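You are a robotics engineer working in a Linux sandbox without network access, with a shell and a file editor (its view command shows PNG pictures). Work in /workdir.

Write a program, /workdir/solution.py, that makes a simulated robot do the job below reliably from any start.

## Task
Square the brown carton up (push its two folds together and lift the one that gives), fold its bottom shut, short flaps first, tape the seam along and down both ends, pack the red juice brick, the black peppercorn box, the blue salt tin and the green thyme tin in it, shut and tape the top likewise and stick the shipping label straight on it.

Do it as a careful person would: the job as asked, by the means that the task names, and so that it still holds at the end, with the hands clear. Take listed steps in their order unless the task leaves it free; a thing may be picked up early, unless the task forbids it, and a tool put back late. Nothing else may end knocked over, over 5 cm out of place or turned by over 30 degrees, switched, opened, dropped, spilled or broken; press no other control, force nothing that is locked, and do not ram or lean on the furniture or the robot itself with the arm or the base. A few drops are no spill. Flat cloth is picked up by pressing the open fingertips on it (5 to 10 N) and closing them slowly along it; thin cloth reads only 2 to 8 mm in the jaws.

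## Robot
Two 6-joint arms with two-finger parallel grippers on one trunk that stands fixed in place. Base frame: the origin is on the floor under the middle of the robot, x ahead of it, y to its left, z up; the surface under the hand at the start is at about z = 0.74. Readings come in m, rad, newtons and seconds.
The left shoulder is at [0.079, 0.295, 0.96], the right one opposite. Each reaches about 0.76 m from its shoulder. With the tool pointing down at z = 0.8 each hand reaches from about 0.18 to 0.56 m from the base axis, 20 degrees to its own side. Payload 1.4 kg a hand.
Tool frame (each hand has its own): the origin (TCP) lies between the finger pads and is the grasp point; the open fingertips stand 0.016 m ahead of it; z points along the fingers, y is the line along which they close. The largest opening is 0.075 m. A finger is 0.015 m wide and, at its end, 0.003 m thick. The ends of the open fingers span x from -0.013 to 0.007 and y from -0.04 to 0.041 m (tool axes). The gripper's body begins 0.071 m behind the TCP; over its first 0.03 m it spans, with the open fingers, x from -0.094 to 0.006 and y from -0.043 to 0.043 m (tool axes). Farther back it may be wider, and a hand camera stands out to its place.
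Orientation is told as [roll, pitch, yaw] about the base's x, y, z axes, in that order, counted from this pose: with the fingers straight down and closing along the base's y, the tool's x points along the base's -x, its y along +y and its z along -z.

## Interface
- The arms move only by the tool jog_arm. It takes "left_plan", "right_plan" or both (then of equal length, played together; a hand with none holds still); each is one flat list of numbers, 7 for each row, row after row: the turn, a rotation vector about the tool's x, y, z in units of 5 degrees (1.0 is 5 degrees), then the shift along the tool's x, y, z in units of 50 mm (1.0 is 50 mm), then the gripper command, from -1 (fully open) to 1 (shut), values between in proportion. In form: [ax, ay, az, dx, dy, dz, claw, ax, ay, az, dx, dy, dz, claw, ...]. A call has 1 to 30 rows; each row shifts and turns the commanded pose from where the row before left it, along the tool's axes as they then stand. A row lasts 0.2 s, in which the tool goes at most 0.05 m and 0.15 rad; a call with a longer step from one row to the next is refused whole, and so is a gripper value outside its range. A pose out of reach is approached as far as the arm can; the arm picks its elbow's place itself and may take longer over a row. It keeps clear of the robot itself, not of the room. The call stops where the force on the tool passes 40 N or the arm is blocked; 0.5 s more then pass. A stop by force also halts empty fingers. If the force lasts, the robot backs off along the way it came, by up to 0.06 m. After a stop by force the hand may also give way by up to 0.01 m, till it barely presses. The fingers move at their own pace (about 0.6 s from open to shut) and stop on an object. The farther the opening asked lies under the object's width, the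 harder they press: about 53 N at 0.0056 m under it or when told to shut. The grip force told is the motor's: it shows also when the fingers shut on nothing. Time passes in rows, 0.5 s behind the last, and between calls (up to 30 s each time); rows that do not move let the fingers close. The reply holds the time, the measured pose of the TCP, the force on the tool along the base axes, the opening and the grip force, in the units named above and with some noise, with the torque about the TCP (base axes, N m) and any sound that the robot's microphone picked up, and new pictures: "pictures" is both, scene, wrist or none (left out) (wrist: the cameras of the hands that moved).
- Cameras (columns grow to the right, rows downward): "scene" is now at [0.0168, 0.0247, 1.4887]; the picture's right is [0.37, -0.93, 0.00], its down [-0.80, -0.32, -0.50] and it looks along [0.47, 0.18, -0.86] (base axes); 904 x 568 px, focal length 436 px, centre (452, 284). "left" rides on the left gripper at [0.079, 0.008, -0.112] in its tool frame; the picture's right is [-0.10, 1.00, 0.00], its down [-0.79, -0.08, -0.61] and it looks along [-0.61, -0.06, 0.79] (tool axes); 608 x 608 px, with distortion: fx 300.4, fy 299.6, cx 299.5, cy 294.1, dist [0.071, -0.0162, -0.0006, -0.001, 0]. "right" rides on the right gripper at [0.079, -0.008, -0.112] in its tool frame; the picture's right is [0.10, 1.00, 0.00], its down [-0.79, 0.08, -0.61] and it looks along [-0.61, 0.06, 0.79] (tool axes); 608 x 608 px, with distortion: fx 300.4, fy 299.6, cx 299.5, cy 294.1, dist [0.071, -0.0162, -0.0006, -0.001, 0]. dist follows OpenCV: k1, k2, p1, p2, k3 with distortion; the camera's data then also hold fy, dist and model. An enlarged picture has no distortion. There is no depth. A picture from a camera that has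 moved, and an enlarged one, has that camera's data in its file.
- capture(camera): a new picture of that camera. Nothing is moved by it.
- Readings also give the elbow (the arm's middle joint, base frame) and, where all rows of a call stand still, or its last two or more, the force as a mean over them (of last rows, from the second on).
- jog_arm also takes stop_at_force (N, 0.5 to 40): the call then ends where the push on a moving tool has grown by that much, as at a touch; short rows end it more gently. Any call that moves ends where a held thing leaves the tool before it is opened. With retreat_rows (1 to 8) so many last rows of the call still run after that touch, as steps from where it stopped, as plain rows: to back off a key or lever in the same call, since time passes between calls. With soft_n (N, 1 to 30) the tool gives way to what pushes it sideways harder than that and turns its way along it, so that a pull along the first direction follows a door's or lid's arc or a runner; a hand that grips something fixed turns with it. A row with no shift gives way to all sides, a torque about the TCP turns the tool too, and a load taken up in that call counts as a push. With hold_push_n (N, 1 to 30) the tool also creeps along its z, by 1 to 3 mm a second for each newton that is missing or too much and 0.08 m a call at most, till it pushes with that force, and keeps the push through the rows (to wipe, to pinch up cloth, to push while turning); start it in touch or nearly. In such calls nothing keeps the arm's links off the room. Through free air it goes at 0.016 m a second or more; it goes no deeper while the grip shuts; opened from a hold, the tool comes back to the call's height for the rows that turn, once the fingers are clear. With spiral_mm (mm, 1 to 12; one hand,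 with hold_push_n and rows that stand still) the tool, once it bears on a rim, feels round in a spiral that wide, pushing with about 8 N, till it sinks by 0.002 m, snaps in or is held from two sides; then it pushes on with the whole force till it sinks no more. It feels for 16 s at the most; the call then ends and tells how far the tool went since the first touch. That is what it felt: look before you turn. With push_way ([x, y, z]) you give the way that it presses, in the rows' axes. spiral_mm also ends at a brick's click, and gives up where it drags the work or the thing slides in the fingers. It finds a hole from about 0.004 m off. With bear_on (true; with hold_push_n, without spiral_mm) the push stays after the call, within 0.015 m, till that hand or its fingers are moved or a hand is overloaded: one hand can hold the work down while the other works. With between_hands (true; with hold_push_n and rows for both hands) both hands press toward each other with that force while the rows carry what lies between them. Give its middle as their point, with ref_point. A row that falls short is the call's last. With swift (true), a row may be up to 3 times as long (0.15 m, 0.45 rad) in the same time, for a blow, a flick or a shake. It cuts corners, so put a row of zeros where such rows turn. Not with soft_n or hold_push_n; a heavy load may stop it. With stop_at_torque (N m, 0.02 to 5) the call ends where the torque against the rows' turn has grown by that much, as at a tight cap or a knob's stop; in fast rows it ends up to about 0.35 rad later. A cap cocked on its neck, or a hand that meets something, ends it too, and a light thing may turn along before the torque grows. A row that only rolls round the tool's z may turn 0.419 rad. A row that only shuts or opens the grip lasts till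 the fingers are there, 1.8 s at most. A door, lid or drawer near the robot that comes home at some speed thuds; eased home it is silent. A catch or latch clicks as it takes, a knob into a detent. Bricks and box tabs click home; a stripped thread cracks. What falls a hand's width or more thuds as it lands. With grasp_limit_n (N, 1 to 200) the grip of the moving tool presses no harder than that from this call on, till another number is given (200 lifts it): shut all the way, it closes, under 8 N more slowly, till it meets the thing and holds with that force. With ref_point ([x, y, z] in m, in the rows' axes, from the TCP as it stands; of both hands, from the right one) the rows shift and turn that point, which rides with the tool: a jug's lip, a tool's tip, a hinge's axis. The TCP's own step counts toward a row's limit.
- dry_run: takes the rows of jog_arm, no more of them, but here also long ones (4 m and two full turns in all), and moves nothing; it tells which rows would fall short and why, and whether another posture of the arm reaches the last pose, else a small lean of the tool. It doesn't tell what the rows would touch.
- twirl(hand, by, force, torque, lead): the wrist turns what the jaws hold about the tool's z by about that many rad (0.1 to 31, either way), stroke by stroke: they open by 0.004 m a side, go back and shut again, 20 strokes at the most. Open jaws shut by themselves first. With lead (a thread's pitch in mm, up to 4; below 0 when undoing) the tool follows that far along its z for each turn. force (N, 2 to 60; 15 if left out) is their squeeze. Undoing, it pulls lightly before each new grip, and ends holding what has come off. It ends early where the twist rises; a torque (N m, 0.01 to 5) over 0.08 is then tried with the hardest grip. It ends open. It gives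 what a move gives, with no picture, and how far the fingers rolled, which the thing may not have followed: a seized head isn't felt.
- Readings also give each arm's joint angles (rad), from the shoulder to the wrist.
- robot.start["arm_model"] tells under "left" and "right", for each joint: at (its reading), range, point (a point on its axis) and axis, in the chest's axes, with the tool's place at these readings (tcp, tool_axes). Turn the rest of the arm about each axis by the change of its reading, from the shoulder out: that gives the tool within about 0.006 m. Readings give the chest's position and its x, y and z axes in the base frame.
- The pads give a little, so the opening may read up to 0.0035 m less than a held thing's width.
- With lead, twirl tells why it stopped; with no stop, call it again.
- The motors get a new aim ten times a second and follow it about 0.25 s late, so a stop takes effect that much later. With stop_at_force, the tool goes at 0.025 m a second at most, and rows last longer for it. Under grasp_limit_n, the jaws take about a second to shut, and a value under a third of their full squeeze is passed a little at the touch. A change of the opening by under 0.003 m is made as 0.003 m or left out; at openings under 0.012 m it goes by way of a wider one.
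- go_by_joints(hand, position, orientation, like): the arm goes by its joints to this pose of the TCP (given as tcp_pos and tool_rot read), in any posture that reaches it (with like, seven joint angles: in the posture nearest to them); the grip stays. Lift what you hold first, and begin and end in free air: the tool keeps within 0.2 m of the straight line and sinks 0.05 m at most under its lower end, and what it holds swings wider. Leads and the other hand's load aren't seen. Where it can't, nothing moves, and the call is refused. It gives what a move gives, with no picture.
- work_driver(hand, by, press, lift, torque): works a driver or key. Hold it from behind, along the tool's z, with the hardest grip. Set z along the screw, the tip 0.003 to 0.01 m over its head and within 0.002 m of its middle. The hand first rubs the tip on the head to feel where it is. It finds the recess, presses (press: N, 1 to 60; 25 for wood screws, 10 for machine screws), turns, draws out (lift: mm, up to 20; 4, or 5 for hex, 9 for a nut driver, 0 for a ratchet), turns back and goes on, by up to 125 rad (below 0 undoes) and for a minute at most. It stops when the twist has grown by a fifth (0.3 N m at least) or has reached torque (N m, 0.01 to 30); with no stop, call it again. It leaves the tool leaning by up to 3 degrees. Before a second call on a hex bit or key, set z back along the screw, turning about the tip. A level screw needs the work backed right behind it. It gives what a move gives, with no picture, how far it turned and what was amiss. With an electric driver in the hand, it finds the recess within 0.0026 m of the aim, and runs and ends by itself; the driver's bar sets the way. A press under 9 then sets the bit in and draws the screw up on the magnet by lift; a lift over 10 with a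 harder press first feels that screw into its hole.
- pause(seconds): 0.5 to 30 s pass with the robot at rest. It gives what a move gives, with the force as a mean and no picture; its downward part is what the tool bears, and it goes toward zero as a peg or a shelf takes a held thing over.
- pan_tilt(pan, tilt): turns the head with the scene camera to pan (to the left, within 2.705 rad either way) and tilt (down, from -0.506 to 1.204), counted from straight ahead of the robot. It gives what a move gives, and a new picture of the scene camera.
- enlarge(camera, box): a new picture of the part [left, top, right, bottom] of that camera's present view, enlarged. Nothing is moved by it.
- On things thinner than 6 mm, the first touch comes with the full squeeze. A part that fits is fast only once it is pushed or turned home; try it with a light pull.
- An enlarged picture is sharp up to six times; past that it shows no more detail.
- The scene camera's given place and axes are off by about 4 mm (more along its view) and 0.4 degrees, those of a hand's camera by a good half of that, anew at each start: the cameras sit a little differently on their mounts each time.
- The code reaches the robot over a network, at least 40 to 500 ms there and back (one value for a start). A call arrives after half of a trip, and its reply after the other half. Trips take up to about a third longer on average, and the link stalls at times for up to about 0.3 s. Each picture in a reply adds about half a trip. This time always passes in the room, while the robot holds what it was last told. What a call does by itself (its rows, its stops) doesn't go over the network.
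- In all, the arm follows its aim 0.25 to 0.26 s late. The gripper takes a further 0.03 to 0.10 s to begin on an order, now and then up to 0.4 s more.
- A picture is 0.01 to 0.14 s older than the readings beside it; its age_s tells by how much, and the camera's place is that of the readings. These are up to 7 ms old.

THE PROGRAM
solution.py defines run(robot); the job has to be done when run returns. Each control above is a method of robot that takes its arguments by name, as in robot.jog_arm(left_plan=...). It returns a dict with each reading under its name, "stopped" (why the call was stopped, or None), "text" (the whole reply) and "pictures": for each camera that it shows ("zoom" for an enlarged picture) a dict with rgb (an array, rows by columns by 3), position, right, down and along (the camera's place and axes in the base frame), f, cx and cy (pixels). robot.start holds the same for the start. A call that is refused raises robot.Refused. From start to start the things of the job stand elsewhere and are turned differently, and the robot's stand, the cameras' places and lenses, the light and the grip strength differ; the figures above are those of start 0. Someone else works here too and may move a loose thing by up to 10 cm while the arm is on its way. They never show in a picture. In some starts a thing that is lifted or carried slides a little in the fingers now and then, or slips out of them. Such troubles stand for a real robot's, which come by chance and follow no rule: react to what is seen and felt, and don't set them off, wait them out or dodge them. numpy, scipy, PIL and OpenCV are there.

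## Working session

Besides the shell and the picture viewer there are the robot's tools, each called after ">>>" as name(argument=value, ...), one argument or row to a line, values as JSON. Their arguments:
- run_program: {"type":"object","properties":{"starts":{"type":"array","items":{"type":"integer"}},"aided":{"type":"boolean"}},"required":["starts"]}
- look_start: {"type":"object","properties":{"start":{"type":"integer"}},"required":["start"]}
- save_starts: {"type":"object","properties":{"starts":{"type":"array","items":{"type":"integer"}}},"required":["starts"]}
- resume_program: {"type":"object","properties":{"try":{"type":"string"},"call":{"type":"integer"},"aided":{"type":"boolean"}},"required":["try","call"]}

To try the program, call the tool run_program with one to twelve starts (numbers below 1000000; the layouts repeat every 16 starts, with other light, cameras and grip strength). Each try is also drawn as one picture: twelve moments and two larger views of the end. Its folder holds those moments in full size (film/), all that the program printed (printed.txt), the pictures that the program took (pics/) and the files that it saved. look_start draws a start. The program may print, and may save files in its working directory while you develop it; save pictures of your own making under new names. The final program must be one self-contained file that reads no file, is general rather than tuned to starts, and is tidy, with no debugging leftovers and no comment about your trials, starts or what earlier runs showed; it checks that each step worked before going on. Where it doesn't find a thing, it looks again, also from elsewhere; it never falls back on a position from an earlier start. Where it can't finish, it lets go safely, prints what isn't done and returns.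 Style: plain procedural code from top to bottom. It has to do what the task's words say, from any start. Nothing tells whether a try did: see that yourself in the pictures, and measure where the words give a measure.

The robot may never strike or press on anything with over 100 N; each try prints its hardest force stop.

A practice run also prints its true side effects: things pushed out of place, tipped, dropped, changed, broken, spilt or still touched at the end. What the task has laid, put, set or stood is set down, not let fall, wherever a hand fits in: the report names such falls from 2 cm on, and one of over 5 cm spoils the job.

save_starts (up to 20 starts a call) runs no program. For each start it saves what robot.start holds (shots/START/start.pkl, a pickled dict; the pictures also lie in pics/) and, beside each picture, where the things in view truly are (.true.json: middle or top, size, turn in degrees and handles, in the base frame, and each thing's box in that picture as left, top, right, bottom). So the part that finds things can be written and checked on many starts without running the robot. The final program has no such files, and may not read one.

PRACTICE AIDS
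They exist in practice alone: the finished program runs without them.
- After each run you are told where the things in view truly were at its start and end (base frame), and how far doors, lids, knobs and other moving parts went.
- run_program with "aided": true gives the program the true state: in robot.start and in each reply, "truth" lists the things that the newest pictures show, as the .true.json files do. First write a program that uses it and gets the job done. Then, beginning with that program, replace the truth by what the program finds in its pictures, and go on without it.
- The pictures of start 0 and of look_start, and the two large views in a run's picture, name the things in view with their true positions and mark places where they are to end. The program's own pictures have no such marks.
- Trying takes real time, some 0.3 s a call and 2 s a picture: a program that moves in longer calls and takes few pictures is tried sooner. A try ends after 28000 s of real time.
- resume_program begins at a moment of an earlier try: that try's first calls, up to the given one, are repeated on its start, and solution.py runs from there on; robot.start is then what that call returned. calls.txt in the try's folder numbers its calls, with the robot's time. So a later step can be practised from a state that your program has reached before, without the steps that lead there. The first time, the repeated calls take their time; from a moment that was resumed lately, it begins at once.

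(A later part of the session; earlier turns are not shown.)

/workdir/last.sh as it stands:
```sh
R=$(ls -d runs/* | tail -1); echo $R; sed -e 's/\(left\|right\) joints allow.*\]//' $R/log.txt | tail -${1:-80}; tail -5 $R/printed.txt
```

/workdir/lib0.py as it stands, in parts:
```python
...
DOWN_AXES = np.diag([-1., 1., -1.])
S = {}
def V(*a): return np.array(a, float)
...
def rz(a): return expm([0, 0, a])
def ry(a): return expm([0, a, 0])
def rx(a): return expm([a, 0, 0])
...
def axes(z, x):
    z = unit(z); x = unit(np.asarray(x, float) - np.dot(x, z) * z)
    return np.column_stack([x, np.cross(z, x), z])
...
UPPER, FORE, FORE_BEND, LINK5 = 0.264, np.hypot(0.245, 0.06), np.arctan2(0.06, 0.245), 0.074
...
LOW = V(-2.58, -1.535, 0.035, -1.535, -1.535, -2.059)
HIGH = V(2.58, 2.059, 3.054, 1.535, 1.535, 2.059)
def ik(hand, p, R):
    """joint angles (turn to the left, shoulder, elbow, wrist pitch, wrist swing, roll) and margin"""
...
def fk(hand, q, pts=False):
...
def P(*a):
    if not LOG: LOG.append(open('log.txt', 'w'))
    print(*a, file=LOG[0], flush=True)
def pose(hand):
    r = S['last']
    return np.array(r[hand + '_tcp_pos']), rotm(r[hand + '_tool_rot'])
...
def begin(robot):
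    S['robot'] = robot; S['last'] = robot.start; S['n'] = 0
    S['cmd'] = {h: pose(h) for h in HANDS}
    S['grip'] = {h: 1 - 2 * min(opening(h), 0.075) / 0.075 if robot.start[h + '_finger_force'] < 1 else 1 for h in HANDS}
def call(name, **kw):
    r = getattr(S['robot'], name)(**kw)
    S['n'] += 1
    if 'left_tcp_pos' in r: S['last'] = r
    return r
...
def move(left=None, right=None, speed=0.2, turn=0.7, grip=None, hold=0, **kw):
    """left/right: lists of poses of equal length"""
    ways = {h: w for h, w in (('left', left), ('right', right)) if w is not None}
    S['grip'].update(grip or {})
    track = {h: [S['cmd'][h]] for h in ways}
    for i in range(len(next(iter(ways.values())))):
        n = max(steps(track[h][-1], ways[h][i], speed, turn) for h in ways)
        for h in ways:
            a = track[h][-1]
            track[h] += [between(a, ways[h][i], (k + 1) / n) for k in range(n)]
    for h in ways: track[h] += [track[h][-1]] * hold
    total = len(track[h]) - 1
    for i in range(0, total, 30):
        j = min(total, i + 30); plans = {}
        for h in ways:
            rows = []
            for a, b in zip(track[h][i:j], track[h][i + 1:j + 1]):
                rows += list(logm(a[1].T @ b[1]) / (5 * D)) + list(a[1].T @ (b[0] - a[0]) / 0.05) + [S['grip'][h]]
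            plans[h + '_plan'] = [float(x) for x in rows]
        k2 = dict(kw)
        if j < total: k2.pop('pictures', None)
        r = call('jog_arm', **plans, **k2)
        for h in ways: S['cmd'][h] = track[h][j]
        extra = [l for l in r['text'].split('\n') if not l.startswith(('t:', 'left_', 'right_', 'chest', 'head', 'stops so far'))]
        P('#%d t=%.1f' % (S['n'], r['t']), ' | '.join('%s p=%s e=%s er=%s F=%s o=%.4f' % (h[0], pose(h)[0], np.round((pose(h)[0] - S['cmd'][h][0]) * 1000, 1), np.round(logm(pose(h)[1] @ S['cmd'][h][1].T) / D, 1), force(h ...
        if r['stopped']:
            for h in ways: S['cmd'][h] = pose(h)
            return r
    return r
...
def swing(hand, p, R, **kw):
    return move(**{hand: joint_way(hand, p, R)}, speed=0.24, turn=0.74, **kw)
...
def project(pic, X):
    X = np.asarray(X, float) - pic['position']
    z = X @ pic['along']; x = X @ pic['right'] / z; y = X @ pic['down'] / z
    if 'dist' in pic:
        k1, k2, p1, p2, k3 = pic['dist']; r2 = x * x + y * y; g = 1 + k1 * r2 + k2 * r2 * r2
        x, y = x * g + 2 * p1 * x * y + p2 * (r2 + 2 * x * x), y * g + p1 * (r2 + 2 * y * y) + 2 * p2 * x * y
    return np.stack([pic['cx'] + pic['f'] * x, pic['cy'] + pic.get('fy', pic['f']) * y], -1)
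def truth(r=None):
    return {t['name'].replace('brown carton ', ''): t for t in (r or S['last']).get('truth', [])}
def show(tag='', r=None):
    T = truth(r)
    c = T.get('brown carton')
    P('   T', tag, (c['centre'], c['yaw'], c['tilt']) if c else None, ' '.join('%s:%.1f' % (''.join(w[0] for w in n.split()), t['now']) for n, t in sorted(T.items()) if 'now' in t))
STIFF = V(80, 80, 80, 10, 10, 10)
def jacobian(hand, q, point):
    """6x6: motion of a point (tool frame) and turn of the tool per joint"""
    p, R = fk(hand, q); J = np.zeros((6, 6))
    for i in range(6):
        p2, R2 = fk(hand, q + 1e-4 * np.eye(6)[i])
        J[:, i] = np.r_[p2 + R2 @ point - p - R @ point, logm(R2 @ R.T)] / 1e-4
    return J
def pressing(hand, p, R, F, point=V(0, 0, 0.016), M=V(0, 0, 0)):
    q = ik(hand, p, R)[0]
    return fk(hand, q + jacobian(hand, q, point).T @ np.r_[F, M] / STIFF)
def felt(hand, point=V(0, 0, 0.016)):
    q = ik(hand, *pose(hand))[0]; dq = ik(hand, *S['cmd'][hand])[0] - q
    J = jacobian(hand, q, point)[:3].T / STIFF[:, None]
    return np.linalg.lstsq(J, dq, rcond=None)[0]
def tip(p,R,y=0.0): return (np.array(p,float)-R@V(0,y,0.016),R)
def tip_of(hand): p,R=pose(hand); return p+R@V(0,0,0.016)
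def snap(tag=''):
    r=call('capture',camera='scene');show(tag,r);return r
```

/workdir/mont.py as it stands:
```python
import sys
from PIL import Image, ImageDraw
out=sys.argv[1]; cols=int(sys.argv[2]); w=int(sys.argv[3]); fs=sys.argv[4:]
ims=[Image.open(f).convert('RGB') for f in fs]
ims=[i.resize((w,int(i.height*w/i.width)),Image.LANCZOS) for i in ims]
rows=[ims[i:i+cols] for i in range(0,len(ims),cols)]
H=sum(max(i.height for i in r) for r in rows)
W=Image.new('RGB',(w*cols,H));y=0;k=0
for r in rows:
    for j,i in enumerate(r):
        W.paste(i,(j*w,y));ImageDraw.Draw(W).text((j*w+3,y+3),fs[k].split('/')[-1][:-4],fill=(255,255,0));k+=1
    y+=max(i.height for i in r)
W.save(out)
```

```bash
cd /workdir; python - <<'E'
s=open('lib0.py').read()
s=s.replace("""not l.startswith(('t:', 'left_', 'right_', 'chest', 'head', 'stops so far'))""","""not l.startswith(('t:', 'left_', 'right_', 'chest', 'head', 'stops so far', 'left joints', 'right joints'))""")
open('lib0.py','w').write(s)
E
cat > x2.py <<'E'
def run(robot):
    begin(robot)
    call('pan_tilt',pan=0,tilt=1.0)
    S['grip']['left']=1;S['grip']['right']=1
    T=truth()['brown carton'];c=V(*T['centre'][:2],0.74);A=rz((T['yaw']+90)*D)
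    W=lambda x,y,z:c+A@V(x,y,z)
    loc=lambda h:P('   ',h,A.T@(tip_of(h)-c),A.T@felt(h))
    RR=A@rx(30*D)@ry(-15*D)@DOWN_AXES
    RL=A@axes(V(np.sin(40*D),0,-np.cos(40*D)),V(0,1,0))
    swing('right',*tip(W(0.03,-0.08,0.06),RR))
    move(right=[tip(W(0.03,-0.08,0.010),RR),pressing('right',*tip(W(0.03,-0.08,0.010),RR),V(0,0,-12))],speed=0.06)
    yl=-0.135
    swing('left',*tip(W(-0.155,yl,0.06),RL))
    move(left=[tip(W(-0.155,yl,-0.006),RL)],speed=0.06);loc('left')
    move(left=[pressing('left',*tip(W(-0.125,yl,0.002),RL),A@V(7,0,0))],speed=0.04);show('edge');loc('left')
    r=call('capture',camera='left');u=project(r['pictures']['left'],tip_of('left'));call('enlarge',camera='left',box=[int(u[0]-100),int(u[1]-100),int(u[0]+100),int(u[1]+100)])
    e=A.T@(tip_of('left')-c)
    for z in (0.01,0.018,0.026):
        move(left=[pressing('left',*tip(W(e[0],yl,z),RL),A@V(5,0,1))],speed=0.04);show(z);loc('left')
    snap()
    move(left=[tip(W(-0.085,-0.08,0.02),RL)],speed=0.05);show('down');loc('left')
    move(left=[tip(W(-0.085,-0.07,0.004),RL),pressing('left',*tip(W(-0.085,-0.07,0.004),RL),V(0,0,-12))],speed=0.05);snap('pressed');loc('left')
    RR=A@rx(20*D)@DOWN_AXES
    move(right=[tip(W(0.03,-0.08,0.04),RR),tip(W(-0.03,-0.275,0.04),RR),tip(W(-0.03,-0.275,-0.006),RR)],speed=0.1)
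    move(right=[pressing('right',*tip(W(-0.03,-0.255,0.0),RR),A@V(0,6,0))],speed=0.04);show('B');loc('right')
    for a in (5,10,20,30,45,60,75,90):
        move(right=[pressing('right',*tip(W(-0.03,-0.105-0.148*np.cos(a*D),0.148*np.sin(a*D)-0.003),RR),A@V(0,5*np.cos(a*D)+2*np.sin(a*D),-2*np.sin(a*D)*np.cos(a*D)+1.5*np.cos(a*D)))],speed=0.05);show(a);loc('right')
    snap()
    move(right=[tip(W(-0.03,-0.275,0.15),RR)],speed=0.05);show('released')
    call('pause',seconds=5);snap('later')
E
cat lib0.py x2.py > solution.py
```

```text
(no output)
```

>>> run_program(
  starts=[6],
  aided=true,
)

```text
start 6: the program ran to its end; ended at 47 s after 29 calls; force stops 0; side effects: kit carton back bottom is still touched; picture: runs/011_start6/film.png
truly, at the start (base frame, m): brown carton middle [0.505, 0.1, 0.742], turned -90.0 degrees; red juice brick middle [0.398, 0.269, 0.758], turned 2.0 degrees; brown carton inside top [0.458, 0.1, 0.818], turned -90.0 degrees; black peppercorn box middle [0.41, 0.37, 0.755], turned 0.0 degrees; blue salt tin middle [0.594, 0.443, 0.76], turned -133.0 degrees; green thyme tin middle [0.488, 0.39, 0.759], turned -179.0 degrees; shipping label middle [0.65, 0.3, 0.815], turned -90.0 degrees; brown carton back bottom flap middle [0.414, -0.05, 0.751], turned to 0.0 degrees (shut 90.0, open 0.0); brown carton front bottom flap middle [0.414, 0.1, 0.742], turned to 0.0 degrees (shut 90.0, open 0.0); brown carton left bottom flap middle [0.418, 0.13, 0.748], turned to 0.0 degrees (shut 90.0, open 0.0); brown carton right bottom flap middle [0.418, -0.08, 0.744], turned to -0.0 degrees (shut 90.0, open 0.0); brown carton back wall middle [0.505, -0.05, 0.751], turned to 178.0 degrees (shut 90.0, open 0.0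); brown carton left wall middle [0.505, 0.13, 0.748], turned to 2.0 degrees (shut 90.0, open 0.0); brown carton back top flap middle [0.596, -0.05, 0.751], turned to 0.0 degrees (shut 90.0, open 0.0); brown carton left top flap middle [0.592, 0.13, 0.748], turned to 0.0 degrees (shut 90.0, open 0.0); brown carton front top flap middle [0.596, 0.1, 0.742], turned to 0.0 degrees (shut 90.0, open 0.0)
truly, at the end (base frame, m): brown carton middle [0.505, 0.1, 0.742], turned -90.0 degrees; red juice brick middle [0.398, 0.269, 0.758], turned 2.0 degrees; brown carton inside top [0.458, 0.1, 0.818], turned -90.0 degrees; blue salt tin middle [0.594, 0.443, 0.76], turned -133.0 degrees; green thyme tin middle [0.488, 0.39, 0.759], turned -179.0 degrees; shipping label middle [0.65, 0.3, 0.815], turned -90.0 degrees; brown carton back bottom flap middle [0.414, -0.05, 0.751], turned to 0.6 degrees (shut 90.0, open 0.0); brown carton front bottom flap middle [0.414, 0.1, 0.742], turned to 0.0 degrees (shut 90.0, open 0.0); brown carton right wall middle [0.505, -0.08, 0.744], turned to 2.0 degrees (shut 90.0, open 0.0); brown carton right bottom flap middle [0.418, -0.08, 0.744], turned to -0.1 degrees (shut 90.0, open 0.0); brown carton back wall middle [0.505, -0.05, 0.751], turned to 178.0 degrees (shut 90.0, open 0.0); red tape gun middle [0.554, -0.281, 0.769], turned 10.0 degrees; brown carton back top flap middle [0.596, -0.05, 0.751], turned to 0.0 degrees (shut 90.0, open 0.0); brown carton left wall middle [0.505, 0.13, 0.748], turned to 2.0 degrees (shut 90.0, open 0.0); brown carton front top flap middle [0.596, 0.1, 0.742], turned to 0.0 degrees (shut 90.0, open 0.0); brown carton left top flap middle [0.593, 0.13, 0.748], turned to 0.0 degrees (shut 90.0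, open 0.0)
truly, parts that move: brown carton back bottom flap turns from 90 (shut) to 0 (open) degrees: 0 at the start, 0 to 0.6 on the way, 0.6 at the end; brown carton front bottom flap turns from 90 (shut) to 0 (open) degrees: 0 at the start, 0 to 0 on the way, 0 at the end; brown carton left bottom flap turns from 90 (shut) to 0 (open) degrees: 0 at the start, 0 to 0 on the way, 0 at the end; brown carton right bottom flap turns from 90 (shut) to 0 (open) degrees: -0 at the start, -0.1 to -0 on the way, -0.1 at the end; brown carton back wall turns from 90 (shut) to 0 (open) degrees: 178 at the start, 178 to 178 on the way, 178 at the end; brown carton left wall turns from 90 (shut) to 0 (open) degrees: 2 at the start, 2 to 2 on the way, 2 at the end; brown carton back top flap turns from 90 (shut) to 0 (open) degrees: 0 at the start, 0 to 0 on the way, 0 at the end; brown carton left top flap turns from 90 (shut) to 0 (open) degrees: 0 at the start, 0 to 0 on the way, 0 at the end
```

```bash
cd /workdir; sh last.sh 100
```

```text
runs/011_start6
#2 t=4.8 r p=[0.5286 0.0108 0.8184] e=[-2.3 -1.5  5. ] er=[-0.2  0.2 -0.5] F=[-12.4  -6.    0.4] o=0.0000
#3 t=8.1 r p=[0.5327 0.0122 0.7705] e=[44.6 36.3 72.8] er=[ 9.8 -9.4  0.1] F=[-0.5 -0.1 13.7] o=0.0000
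#4 t=11.8 l p=[ 0.3367 -0.0323  0.8119] e=[-3.   2.7 -0.4] er=[-0.4  0.8  0.3] F=[-2.1  8.1  1.8] o=0.0000
#5 t=13.7 l p=[ 0.3388 -0.0379  0.7495] e=[-0.9 -2.9  3.2] er=[-0.9  0.6  0.2] F=[-0.2 -0.1  2.1] o=0.0000
    left [-0.156  -0.1381 -0.0029] [ 2.0929  0.2214 -1.1279]
#6 t=16.0 l p=[ 0.3907 -0.0356  0.7706] e=[-5.1  1.1 -2.6] er=[ 0.2  0.9 -0.5] F=[-4.4  4.   1. ] o=0.0000
   T edge ([0.505, 0.1, 0.742], -90.0, 0) bbf:0.0 btf:0.0 bw:178.0 fbf:-0.0 ftf:0.0 lbf:0.0 ltf:0.0 lw:2.0 rbf:-0.0
    left [-0.103  -0.1356  0.0193] [ 1.2265  0.28   -0.1434]
#9 t=18.0 l p=[ 0.4107 -0.0373  0.7818] e=[-2.8  0.3  0.7] er=[-0.3 -0.8  0.3] F=[-3.3  3.6  0.9] o=0.0000
   T 0.01 ([0.505, 0.1, 0.742], -90.0, 0) bbf:0.0 btf:0.0 bw:178.0 fbf:-0.0 ftf:0.0 lbf:0.0 ltf:0.0 lw:2.0 rbf:-0.0
    left [-0.0828 -0.1373  0.0307] [ 0.0136  0.2921 -1.0752]
#10 t=18.9 l p=[ 0.4098 -0.0348  0.782 ] e=[-3.6  2.6 -7.1] er=[0.6 0.1 0.2] F=[-0.8 -0.6 -2. ] o=0.0000
   T 0.018 ([0.505, 0.1, 0.742], -90.0, 0) bbf:0.0 btf:0.0 bw:178.0 fbf:-0.0 ftf:0.0 lbf:0.0 ltf:0.0 lw:2.0 rbf:-0.0
    left [-0.0839 -0.1347  0.0307] [-1.1298 -0.1269  0.7984]
#11 t=19.9 l p=[ 0.4093 -0.0338  0.7871] e=[-3.9  3.4 -9.9] er=[0.9 0.3 0.2] F=[-0.4 -1.2 -4.2] o=0.0000
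   T 0.026 ([0.505, 0.1, 0.742], -90.0, 0) bbf:0.0 btf:0.0 bw:178.0 fbf:-0.0 ftf:0.0 lbf:0.0 ltf:0.0 lw:2.0 rbf:-0.0
    left [-0.0844 -0.1336  0.0357] [-1.6619 -0.2625  1.3829]
   T  ([0.505, 0.1, 0.742], -90.0, 0) bbf:0.0 btf:0.0 bw:178.0 fbf:-0.0 ftf:0.0 lbf:0.0 ltf:0.0 lw:2.0 rbf:-0.0
#13 t=22.3 l p=[0.4059 0.0225 0.7669] e=[-3.8  2.5 -5.4] er=[0.7 0.4 0.3] F=[ 2.4 -5.  -2.1] o=0.0000
   T down ([0.505, 0.1, 0.742], -90.0, 0) bbf:0.0 btf:0.0 bw:178.0 fbf:-0.0 ftf:0.0 lbf:0.0 ltf:0.0 lw:2.0 rbf:-0.0
    left [-0.0889 -0.0773  0.0146] [-0.3214 -0.3907  0.6088]
#14 t=24.9 l p=[0.4051 0.0281 0.7562] e=[ 35.  -23.5  47.7] er=[ -3.4 -10.9   0.9] F=[-2.   2.7 14. ] o=0.0000
   T pressed ([0.505, 0.1, 0.742], -90.0, 0) bbf:0.6 btf:0.0 bw:178.0 fbf:0.0 ftf:0.0 lbf:0.0 ltf:0.0 lw:2.0 rbf:-0.1
    left [-0.0898 -0.072   0.0038] [  2.3012   0.5246 -13.379 ]
#16 t=26.8 r p=[0.5388 0.0133 0.7873] e=[ 63.8 193.8  38.3] er=[ 4.  -7.2 -3. ] F=[-6.1 -2.7  3.1] o=0.0000 right hand out of reach, approached as far as the arm can: row 4 (row 4: the arm can't take that pose from this posture; short by 0.004 m and 0.0 rad)
#17 t=28.1 r p=[0.5178 0.0081 0.7641] e=[ 43.  138.6   0. ] er=[-4.6 -1.6 -3.7] F=[-0.2 -0.6 -0.7] o=0.0000 right hand out of reach, approached as far as the arm can: row 3 (row 3: the arm can't take that pose from this posture; short by 0.01 m and 0.017 rad)
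   T B ([0.505, 0.1, 0.742], -90.0, 0) bbf:0.6 btf:0.0 bw:178.0 fbf:0.0 ftf:0.0 lbf:0.0 ltf:0.0 lw:2.0 rbf:-0.1
    right [ 0.0136 -0.0861  0.0092] [12.9361  2.5589  6.9017]
#18 t=29.2 r p=[0.5233 0.0114 0.7757] e=[ 47.2 141.8  -1.3] er=[-3.7 -3.2 -3.6] F=[ 1.6 -0.5 -1.6] o=0.0000
   T 5 ([0.505, 0.1, 0.742], -90.0, 0) bbf:0.6 btf:0.0 bw:178.0 fbf:0.0 ftf:0.0 lbf:0.0 ltf:0.0 lw:2.0 rbf:-0.1
    right [ 0.0196 -0.0827  0.0209] [10.893   0.6092  8.9257]
#19 t=30.4 r p=[0.5183 0.0112 0.7847] e=[ 42.6 139.5  -4.7] er=[-4.2 -2.5 -3.4] F=[-5.3 -3.9  0.4] o=0.0000 right hand out of reach, approached as far as the arm can: row 2 (row 2: the arm can't take that pose from this posture; short by 0.007 m and 0.0 rad)
   T 10 ([0.505, 0.1, 0.742], -90.0, 0) bbf:0.6 btf:0.0 bw:178.0 fbf:0.0 ftf:0.0 lbf:0.0 ltf:0.0 lw:2.0 rbf:-0.1
    right [ 0.0144 -0.083   0.0298] [10.3051 -0.2994 10.3911]
#20 t=31.5 r p=[0.512  0.0146 0.7886] e=[ 36.8 136.2 -24.7] er=[-4.5 -1.8 -2.9] F=[-2.  -1.7  1. ] o=0.0000 right hand out of reach, approached as far as the arm can: row 2 (row 2: the arm can't take that pose from this posture; short by 0.006 m and 0.0 rad)
   T 20 ([0.505, 0.1, 0.742], -90.0, 0) bbf:0.6 btf:0.0 bw:178.0 fbf:0.0 ftf:0.0 lbf:0.0 ltf:0.0 lw:2.0 rbf:-0.1
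    right [ 0.0078 -0.0796  0.0337] [11.0933 -1.7825 15.1983]
#21 t=32.4 r p=[0.5125 0.0162 0.7908] e=[ 37.7 127.5 -44.7] er=[-4.1 -2.1 -3.1] F=[ 1.5 -0.7 -1.8] o=0.0000 right hand out of reach, approached as far as the arm can: row 1 (row 1: the arm can't take that pose from this posture; short by 0.005 m and 0.0 rad)
   T 30 ([0.505, 0.1, 0.742], -90.0, 0) bbf:0.6 btf:0.0 bw:178.0 fbf:0.0 ftf:0.0 lbf:0.0 ltf:0.0 lw:2.0 rbf:-0.1
    right [ 0.0084 -0.078   0.0359] [ 9.0416 -4.8005 20.1593]
#22 t=33.3 r p=[0.5101 0.0178 0.7898] e=[ 35.6 107.7 -74.7] er=[-3.8 -1.6 -3. ] F=[ 0.8  0.3 -1.7] o=0.0000 right hand out of reach, approached as far as the arm can: row 1 (row 1: the arm can't take that pose from this posture; short by 0.006 m and 0.0 rad)
   T 45 ([0.505, 0.1, 0.742], -90.0, 0) bbf:0.6 btf:0.0 bw:178.0 fbf:0.0 ftf:0.0 lbf:0.0 ltf:0.0 lw:2.0 rbf:-0.1
    right [ 0.0059 -0.0764  0.0349] [ 7.203  -7.9033 26.0101]
#23 t=34.3 r p=[0.5083 0.0195 0.7906] e=[ 33.9  82.2 -95.7] er=[-3.  -1.6 -2.9] F=[ 1.  -0.7 -3.1] o=0.0000 right hand out of reach, approached as far as the arm can: row 1 (row 1: the arm can't take that pose from this posture; short by 0.006 m and 0.0 rad)
   T 60 ([0.505, 0.1, 0.742], -90.0, 0) bbf:0.6 btf:0.0 bw:178.0 fbf:0.0 ftf:0.0 lbf:0.0 ltf:0.0 lw:2.0 rbf:-0.1
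    right [ 0.0041 -0.0747  0.0357] [  3.6361 -10.9634  29.4202]
#24 t=35.2 r p=[0.5068 0.0209 0.7906] e=[  32.4   52.8 -109. ] er=[-2.1 -1.4 -2.7] F=[ 0.9  0.  -2. ] o=0.0000 right hand out of reach, approached as far as the arm can: row 1 (row 1: the arm can't take that pose from this posture; short by 0.007 m and 0.0 rad)
   T 75 ([0.505, 0.1, 0.742], -90.0, 0) bbf:0.6 btf:0.0 bw:178.0 fbf:0.0 ftf:0.0 lbf:0.0 ltf:0.0 lw:2.0 rbf:-0.1
    right [ 0.0025 -0.0733  0.0357] [  1.1386 -12.2331  29.835 ]
#25 t=36.1 r p=[0.506  0.0223 0.7906] e=[  31.5   21.9 -112.6] er=[-1.  -1.4 -2.5] F=[ 0.8 -0.6 -1.5] o=0.0000 right hand out of reach, approached as far as the arm can: row 1 (row 1: the arm can't take that pose from this posture; short by 0.007 m and 0.0 rad)
   T 90 ([0.505, 0.1, 0.742], -90.0, 0) bbf:0.6 btf:0.0 bw:178.0 fbf:0.0 ftf:0.0 lbf:0.0 ltf:0.0 lw:2.0 rbf:-0.1
    right [ 0.0017 -0.072   0.0357] [ -1.7759 -12.7009  28.0078]
   T  ([0.505, 0.1, 0.742], -90.0, 0) bbf:0.6 btf:0.0 bw:178.0 fbf:0.0 ftf:0.0 lbf:0.0 ltf:0.0 lw:2.0 rbf:-0.1
#27 t=41.0 r p=[ 0.4963 -0.1551  0.7975] e=[  21.3   25.4 -107.5] er=[-1.3 -0.9 -2.8] F=[ 4.6  1.  -1.8] o=0.0000
   T released ([0.505, 0.1, 0.742], -90.0, 0) bbf:0.6 btf:0.0 bw:178.0 fbf:0.0 ftf:0.0 lbf:0.0 lw:2.0 rbf:-0.1
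   T later ([0.505, 0.1, 0.742], -90.0, 0) bbf:0.6 btf:0.0 bw:178.0 fbf:0.0 ftf:0.0 lbf:0.0 lw:2.0 rbf:-0.1
```

```bash
cd /workdir; python - <<'E'
s=open('lib0.py').read()
s=s.replace("""    total = len(track[h]) - 1
""","""    total = len(track[h]) - 1
    for g in ways:
        for k, a in enumerate(track[g]):
            q, m = ik(g, *a)
            if m < 0.02:
                if k == total: P('LIMIT', g, k, q, m)
                q = np.clip(q, LOW + 0.02, HIGH - 0.02); q[2] = max(q[2], FORE_BEND + 0.2); track[g][k] = fk(g, q) if k else a
""")
open('lib0.py','w').write(s)
E
cat > x2.py <<'E'
def run(robot):
    begin(robot)
    call('pan_tilt',pan=0,tilt=1.0)
    S['grip']['left']=1;S['grip']['right']=1
    T=truth()['brown carton'];c=V(*T['centre'][:2],0.74);A=rz((T['yaw']+90)*D)
    W=lambda x,y,z:c+A@V(x,y,z)
    loc=lambda h:P('   ',h,A.T@(tip_of(h)-c),A.T@felt(h))
    RR=A@rx(30*D)@ry(-15*D)@DOWN_AXES
    RL=A@axes(V(np.sin(40*D),0,-np.cos(40*D)),V(0,1,0))
    swing('right',*tip(W(0.03,-0.08,0.06),RR))
    move(right=[tip(W(0.03,-0.08,0.005),RR),pressing('right',*tip(W(0.03,-0.08,0.010),RR),V(0,0,-10))],speed=0.06)
    yl=-0.135
    swing('left',*tip(W(-0.155,yl,0.06),RL))
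    move(left=[tip(W(-0.155,yl,-0.006),RL),tip(W(-0.11,yl,-0.006),RL)],speed=0.06);loc('left')
    e=A.T@(tip_of('left')-c)
    move(left=[pressing('left',*tip(W(*e),RL),A@V(6,0,0))],speed=0.04);show('edge');loc('left')
    r=call('capture',camera='left');u=project(r['pictures']['left'],tip_of('left'));call('enlarge',camera='left',box=[int(u[0]-100),int(u[1]-100),int(u[0]+100),int(u[1]+100)])
    for z in (0.005,0.01,0.018,0.026):
        move(left=[pressing('left',*tip(W(e[0],yl,e[2]+z),RL),A@V(6,0,1))],speed=0.04);show(z);loc('left')
    snap()
    move(left=[tip(W(-0.085,-0.08,0.02),RL)],speed=0.05);show('down');loc('left')
    move(left=[tip(W(-0.085,-0.07,-0.002),RL),pressing('left',*tip(W(-0.085,-0.07,0.002),RL),V(0,0,-12))],speed=0.05);snap('pressed');loc('left')
    RR=A@rx(20*D)@ry(-15*D)@DOWN_AXES
    move(right=[tip(W(0.03,-0.08,0.04),RR),tip(W(-0.03,-0.275,0.04),RR),tip(W(-0.03,-0.275,-0.006),RR),tip(W(-0.03,-0.24,-0.006),RR)],speed=0.1);loc('right')
    e=A.T@(tip_of('right')-c);rad=-0.105-e[1]
    move(right=[pressing('right',*tip(W(*e),RR),A@V(0,6,0))],speed=0.04);show('B');loc('right')
    for a in (5,10,20,30,45,60,75,90):
        move(right=[pressing('right',*tip(W(-0.03,-0.105-rad*np.cos(a*D),rad*np.sin(a*D)-0.005),RR),A@V(0,6*np.cos(a*D)+2*np.sin(a*D),-2*np.sin(a*D)*np.cos(a*D)+1.5*np.cos(a*D)))],speed=0.05);show(a);loc('right')
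    snap()
    move(right=[tip(W(-0.03,-0.275,0.15),RR)],speed=0.05);show('released')
    call('pause',seconds=5);snap('later')
E
cat lib0.py x2.py > solution.py
```

```text
(no output)
```

>>> run_program(
  starts=[6],
  aided=true,
)

```text
start 6: the program ran to its end; ended at 54 s after 30 calls; force stops 0; side effects: kit carton back bottom is still touched; picture: runs/012_start6/film.png
truly, at the start (base frame, m): brown carton middle [0.505, 0.1, 0.742], turned -90.0 degrees; red juice brick middle [0.398, 0.269, 0.758], turned 2.0 degrees; brown carton inside top [0.458, 0.1, 0.818], turned -90.0 degrees; black peppercorn box middle [0.41, 0.37, 0.755], turned 0.0 degrees; blue salt tin middle [0.594, 0.443, 0.76], turned -133.0 degrees; green thyme tin middle [0.488, 0.39, 0.759], turned -179.0 degrees; shipping label middle [0.65, 0.3, 0.815], turned -90.0 degrees; brown carton back bottom flap middle [0.414, -0.05, 0.751], turned to 0.0 degrees (shut 90.0, open 0.0); brown carton front bottom flap middle [0.414, 0.1, 0.742], turned to 0.0 degrees (shut 90.0, open 0.0); brown carton left bottom flap middle [0.418, 0.13, 0.748], turned to 0.0 degrees (shut 90.0, open 0.0); brown carton right bottom flap middle [0.418, -0.08, 0.744], turned to -0.0 degrees (shut 90.0, open 0.0); brown carton back wall middle [0.505, -0.05, 0.751], turned to 178.0 degrees (shut 90.0, open 0.0); brown carton left wall middle [0.505, 0.13, 0.748], turned to 2.0 degrees (shut 90.0, open 0.0); brown carton back top flap middle [0.596, -0.05, 0.751], turned to 0.0 degrees (shut 90.0, open 0.0); brown carton left top flap middle [0.592, 0.13, 0.748], turned to 0.0 degrees (shut 90.0, open 0.0); brown carton front top flap middle [0.596, 0.1, 0.742], turned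 to 0.0 degrees (shut 90.0, open 0.0)
truly, at the end (base frame, m): red juice brick middle [0.398, 0.269, 0.758], turned 2.0 degrees; brown carton inside top [0.508, 0.121, 0.818], turned -105.0 degrees; blue salt tin middle [0.594, 0.443, 0.76], turned -133.0 degrees; green thyme tin middle [0.488, 0.39, 0.759], turned -179.0 degrees; shipping label middle [0.65, 0.3, 0.815], turned -90.0 degrees; brown carton back bottom flap middle [0.426, -0.012, 0.751], turned to 0.3 degrees (shut 90.0, open 0.0); brown carton right bottom flap middle [0.422, -0.042, 0.744], turned to -0.1 degrees (shut 90.0, open 0.0); brown carton back wall middle [0.514, -0.036, 0.751], turned to 178.0 degrees (shut 90.0, open 0.0); brown carton right wall middle [0.506, -0.065, 0.744], turned to 2.0 degrees (shut 90.0, open 0.0); brown carton front bottom flap middle [0.465, 0.133, 0.742], turned to 0.0 degrees (shut 90.0, open 0.0); brown carton left bottom flap middle [0.477, 0.161, 0.748], turned to 0.0 degrees (shut 90.0, open 0.0); red tape gun middle [0.554, -0.281, 0.769], turned 10.0 degrees; brown carton right top flap middle [0.591, -0.087, 0.745], turned to 1.1 degrees (shut 90.0, open 0.0); brown carton left wall middle [0.561, 0.138, 0.748], turned to 2.0 degrees (shut 90.0, open 0.0); brown carton back top flap middle [0.603, -0.059, 0.752], turned to -1.2 degrees (shut 90.0, open 0.0); brown carton front top flap middle [0.642, 0.085, 0.743], turned to 1.2 degrees (shut 90.0, open 0.0)
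truly, parts that move: brown carton back bottom flap turns from 90 (shut) to 0 (open) degrees: 0 at the start, -10.1 to 0.5 on the way, 0.3 at the end; brown carton front bottom flap turns from 90 (shut) to 0 (open) degrees: 0 at the start, 0 to 0 on the way, 0 at the end; brown carton left bottom flap turns from 90 (shut) to 0 (open) degrees: 0 at the start, 0 to 0 on the way, 0 at the end; brown carton right bottom flap turns from 90 (shut) to 0 (open) degrees: -0 at the start, -0.1 to -0 on the way, -0.1 at the end; brown carton back wall turns from 90 (shut) to 0 (open) degrees: 178 at the start, 178 to 178 on the way, 178 at the end; brown carton left wall turns from 90 (shut) to 0 (open) degrees: 2 at the start, 2 to 2 on the way, 2 at the end; brown carton back top flap turns from 90 (shut) to 0 (open) degrees: 0 at the start, -1.2 to 0 on the way, -1.2 at the end; brown carton left top flap turns from 90 (shut) to 0 (open) degrees: 0 at the start, -1.2 to 0 on the way, -1.1 at the end
```

```bash
cd /workdir; sh last.sh 100 | grep -v '^#'
```

```text
runs/012_start6
    left [-0.1194 -0.1339 -0.0038] [ 3.51    0.0885 -3.1126]
   T edge ([0.506, 0.1, 0.742], -89.0, 0) bbf:-1.1 btf:0.0 bw:178.0 fbf:0.0 ftf:0.0 lbf:0.0 ltf:0.0 lw:2.0 rbf:-0.1
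    left [-0.1156 -0.1384 -0.0011] [5.1688 0.41   0.2097]
   T 0.005 None bbf:-1.4 btf:0.0 bw:178.0 fbf:0.0 ftf:0.0 lbf:0.0 ltf:0.0 lw:2.0 rbf:-0.1
    left [-0.115  -0.1385 -0.0003] [3.0675 0.6831 2.76  ]
   T 0.01 None bbf:-3.3 btf:0.0 bw:178.0 fbf:0.0 ftf:0.0 lbf:0.0 ltf:0.0 lw:2.0 rbf:-0.1
    left [-0.115  -0.1386  0.0023] [2.2708 0.7435 3.4886]
   T 0.018 None bbf:-7.6 btf:0.0 bw:178.0 fbf:0.0 ftf:0.4 lbf:0.0 ltf:0.0 lw:2.0 rbf:-0.1
    left [-0.1141 -0.1387  0.0091] [1.5218 0.8062 4.0454]
   T 0.026 None bbf:-10.1 btf:-0.7 bw:178.0 fbf:0.0 ftf:1.2 lbf:0.0 ltf:-0.7 lw:2.0 rbf:-0.1
    left [-0.1136 -0.1386  0.0155] [0.776  0.8961 4.6476]
   T  None bbf:-10.1 btf:-0.7 bw:178.0 fbf:0.0 ftf:1.2 lbf:0.0 ltf:-0.7 lw:2.0 rbf:-0.1
   T down None bbf:-2.4 btf:-1.2 bw:178.0 fbf:0.0 ftf:1.2 lbf:0.0 ltf:-1.2 lw:2.0 rbf:-0.1
    left [-0.1089 -0.0893  0.0014] [4.737  1.41   0.6861]
   T pressed None bbf:0.5 btf:-1.2 bw:178.0 fbf:0.0 ftf:1.2 lbf:0.0 ltf:-1.1 lw:2.0 rbf:-0.1
    left [-0.1081 -0.0826 -0.0071] [  7.5679   1.8611 -15.604 ]
    right [-0.0269 -0.2688  0.0045] [ 2.367   6.7256 -9.2695]
   T B None bbf:0.3 btf:-1.2 bw:178.0 fbf:0.0 ftf:1.2 lbf:0.0 ltf:-1.1 lw:2.0 rbf:-0.1
    right [-0.0314 -0.2369  0.0165] [ 0.1114  0.7762 -0.5497]
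   T 5 None bbf:0.3 btf:-1.2 bw:178.0 fbf:0.0 ftf:1.2 lbf:0.0 ltf:-1.1 lw:2.0 rbf:-0.1
    right [-0.0308 -0.2356  0.0181] [-0.2233 -0.7138  2.1515]
   T 10 None bbf:0.3 btf:-1.2 bw:178.0 fbf:0.0 ftf:1.2 lbf:0.0 ltf:-1.1 lw:2.0 rbf:-0.1
    right [-0.033  -0.2336  0.0295] [-0.5904 -1.3125  3.1328]
   T 20 None bbf:0.3 btf:-1.2 bw:178.0 fbf:0.0 ftf:1.2 lbf:0.0 ltf:-1.1 lw:2.0 rbf:-0.1
    right [-0.0347 -0.2277  0.0559] [-0.6476 -1.4643  2.7754]
   T 30 None bbf:0.3 btf:-1.2 bw:178.0 fbf:0.0 ftf:1.2 lbf:0.0 ltf:-1.1 lw:2.0 rbf:-0.1
    right [-0.035  -0.2164  0.0799] [-0.7532 -1.8248  2.9553]
   T 45 None bbf:0.3 btf:-1.2 bw:178.0 fbf:0.0 ftf:1.2 lbf:0.0 ltf:-1.1 lw:2.0 rbf:-0.1
    right [-0.0337 -0.1931  0.1115] [-0.8328 -1.9068  3.026 ]
   T 60 None bbf:0.3 btf:-1.2 bw:178.0 fbf:0.0 ftf:1.2 lbf:0.0 ltf:-1.1 lw:2.0 rbf:-0.1
    right [-0.0321 -0.163   0.1417] [-0.3394 -0.6593  1.038 ]
   T 75 None bbf:0.3 btf:-1.2 bw:178.0 fbf:0.0 ftf:1.2 lbf:0.0 ltf:-1.1 lw:2.0 rbf:-0.1
    right [-0.0316 -0.1293  0.1638] [ 0.0322  0.3765 -1.1913]
   T 90 None bbf:0.3 btf:-1.2 bw:178.0 fbf:0.0 ftf:1.2 lbf:0.0 ltf:-1.1 lw:2.0 rbf:-0.1
    right [-0.031  -0.094   0.1672] [-0.2946 -0.1669 -1.0085]
   T  None bbf:0.3 btf:-1.2 bw:178.0 fbf:0.0 ftf:1.2 lbf:0.0 ltf:-1.1 lw:2.0 rbf:-0.1
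   T released None bbf:0.3 btf:-1.2 bw:178.0 fbf:0.0 ftf:1.2 lbf:0.0 ltf:-1.1 lw:2.0 rbf:-0.1
   T later None bbf:0.3 btf:-1.2 bw:178.0 fbf:0.0 ftf:1.2 lbf:0.0 ltf:-1.1 lw:2.0 rbf:-0.1
```

```bash
cd /workdir; ls runs/012_start6/pics; python mont.py v/a.png 2 750 runs/012_start6/pics/*zoom.png runs/012_start6/pics/*_left.png $(ls runs/012_start6/pics/*scene.png | sed -n '3,4p')
```

```text
000_left.json
000_left.png
000_right.json
000_right.png
000_scene.json
000_scene.png
001_scene.json
001_scene.png
009_left.json
009_left.png
010_zoom.json
010_zoom.png
016_scene.json
016_scene.png
019_scene.json
019_scene.png
033_scene.json
033_scene.png
037_scene.json
037_scene.png
```

View /workdir/v/a.png

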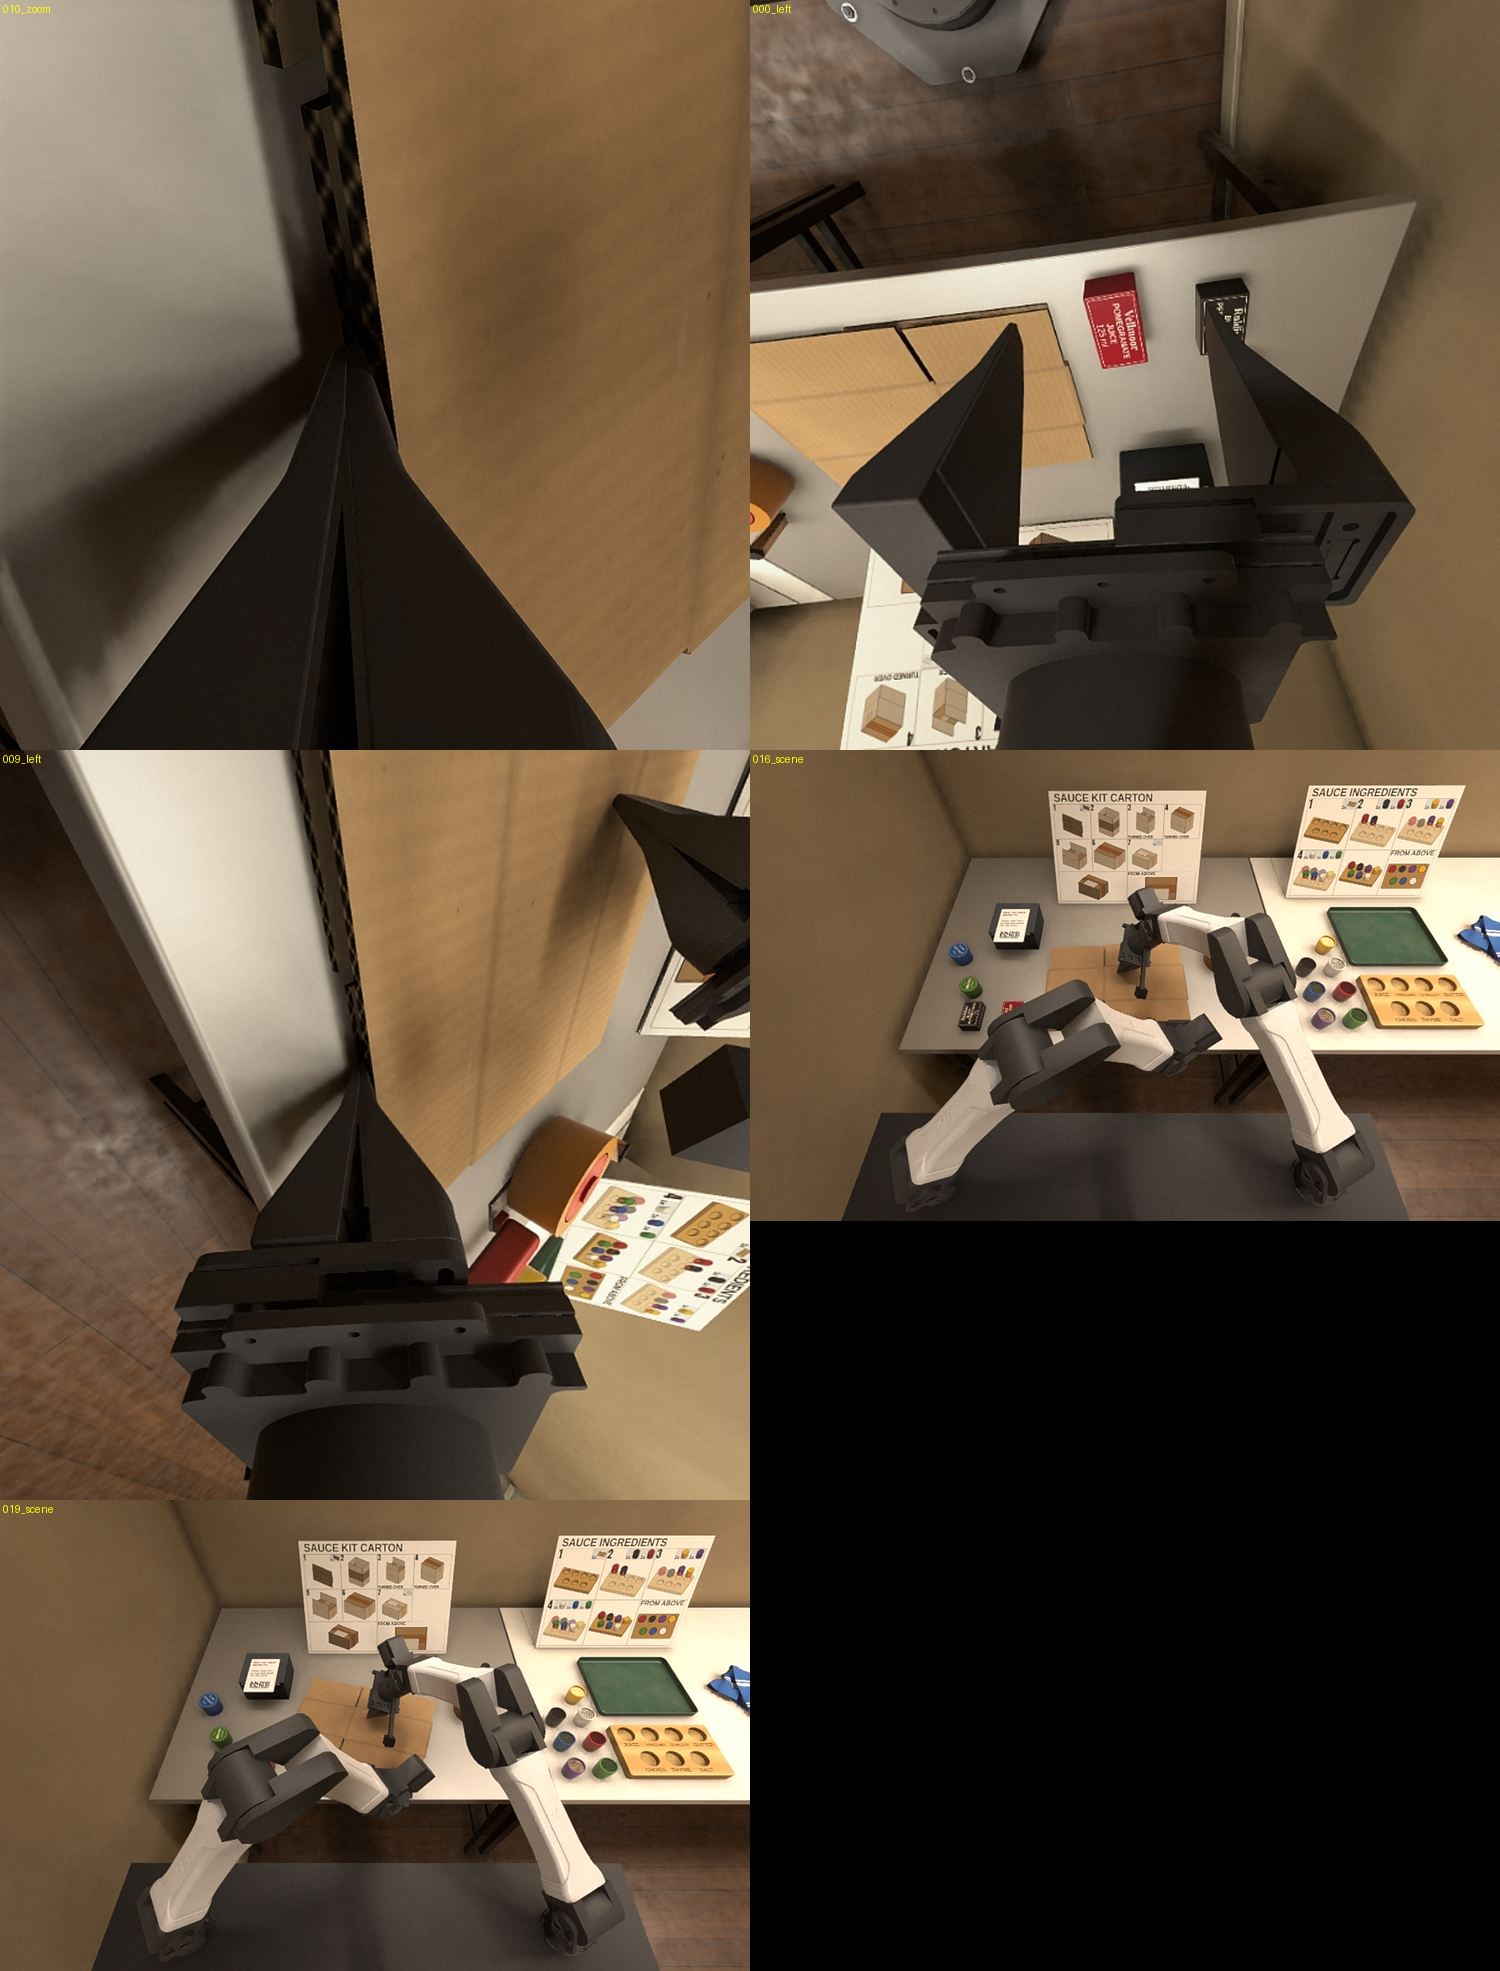

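```bash
cd /workdir; cat >> lib0.py <<'E'
def offset(hand):
    return ik(hand, *S['cmd'][hand])[0] - ik(hand, *pose(hand))[0]
def servo(hand, p, R, n=2, gain=0.9, speed=0.06, limit=15, **kw):
    """go to the pose keeping the present deflection, then correct"""
    qt = ik(hand, p, R)[0]
    for i in range(n):
        q = ik(hand, *pose(hand))[0]; dq = offset(hand)
        if i: dq = dq + gain * (qt - q)
        J = jacobian(hand, qt, V(0, 0, 0.016))[:3].T / STIFF[:, None]
        F = np.linalg.norm(np.linalg.lstsq(J, dq, rcond=None)[0])
        if F > limit: dq *= limit / F
        r = move(**{hand: [fk(hand, qt + dq)]}, speed=speed, **kw)
    return r
E
cat > x2.py <<'E'
def run(robot):
    begin(robot)
    call('pan_tilt',pan=0,tilt=1.0)
    S['grip']['left']=1;S['grip']['right']=-1
    T=truth()['brown carton'];c=V(*T['centre'][:2],0.74);A=rz((T['yaw']+90)*D)
    W=lambda x,y,z:c+A@V(x,y,z)
    loc=lambda h:P('   ',h,A.T@(tip_of(h)-c),A.T@felt(h))
    RR=A@ry(-5*D)@DOWN_AXES
    swing('right',*tip(W(-0.02,-0.10,0.06),RR))
    move(right=[tip(W(-0.02,-0.10,0.003),RR),pressing('right',*tip(W(-0.02,-0.10,0.008),RR),V(0,0,-14))],speed=0.06);loc('right')
    yl=-0.13;lam=58*D;d=V(np.sin(lam),0,-np.cos(lam))
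    RL=A@axes(d,V(0,1,0))
    swing('left',*tip(W(-0.155,yl,0.06),RL))
    move(left=[tip(W(-0.155,yl,-0.006),RL),tip(W(-0.11,yl,-0.006),RL)],speed=0.06);loc('left');show()
    e=A.T@(tip_of('left')-c)
    move(left=[pressing('left',*tip(W(*e),RL),A@V(5,0,0))],speed=0.04);show('edge');loc('left')
    def zoom():
        r=call('capture',camera='left');u=project(r['pictures']['left'],tip_of('left'));call('enlarge',camera='left',box=[int(u[0]-100),int(u[1]-100),int(u[0]+100),int(u[1]+100)])
    zoom()
    e=A.T@(tip_of('left')-c)
    for z in (0.008,0.016,0.024,0.032):
        servo('left',*tip(W(e[0]+z*0.4,yl,e[2]+z),RL));show(z);loc('left')
    zoom()
    e=A.T@(tip_of('left')-c)
    for s in (0.01,0.02,0.03,0.04,0.05):
        servo('left',*tip(W(*(e+d*s+V(0,s*0.6,0))),RL));show(s);loc('left')
    zoom();snap()
E
cat lib0.py x2.py > solution.py
```

```text
(no output)
```

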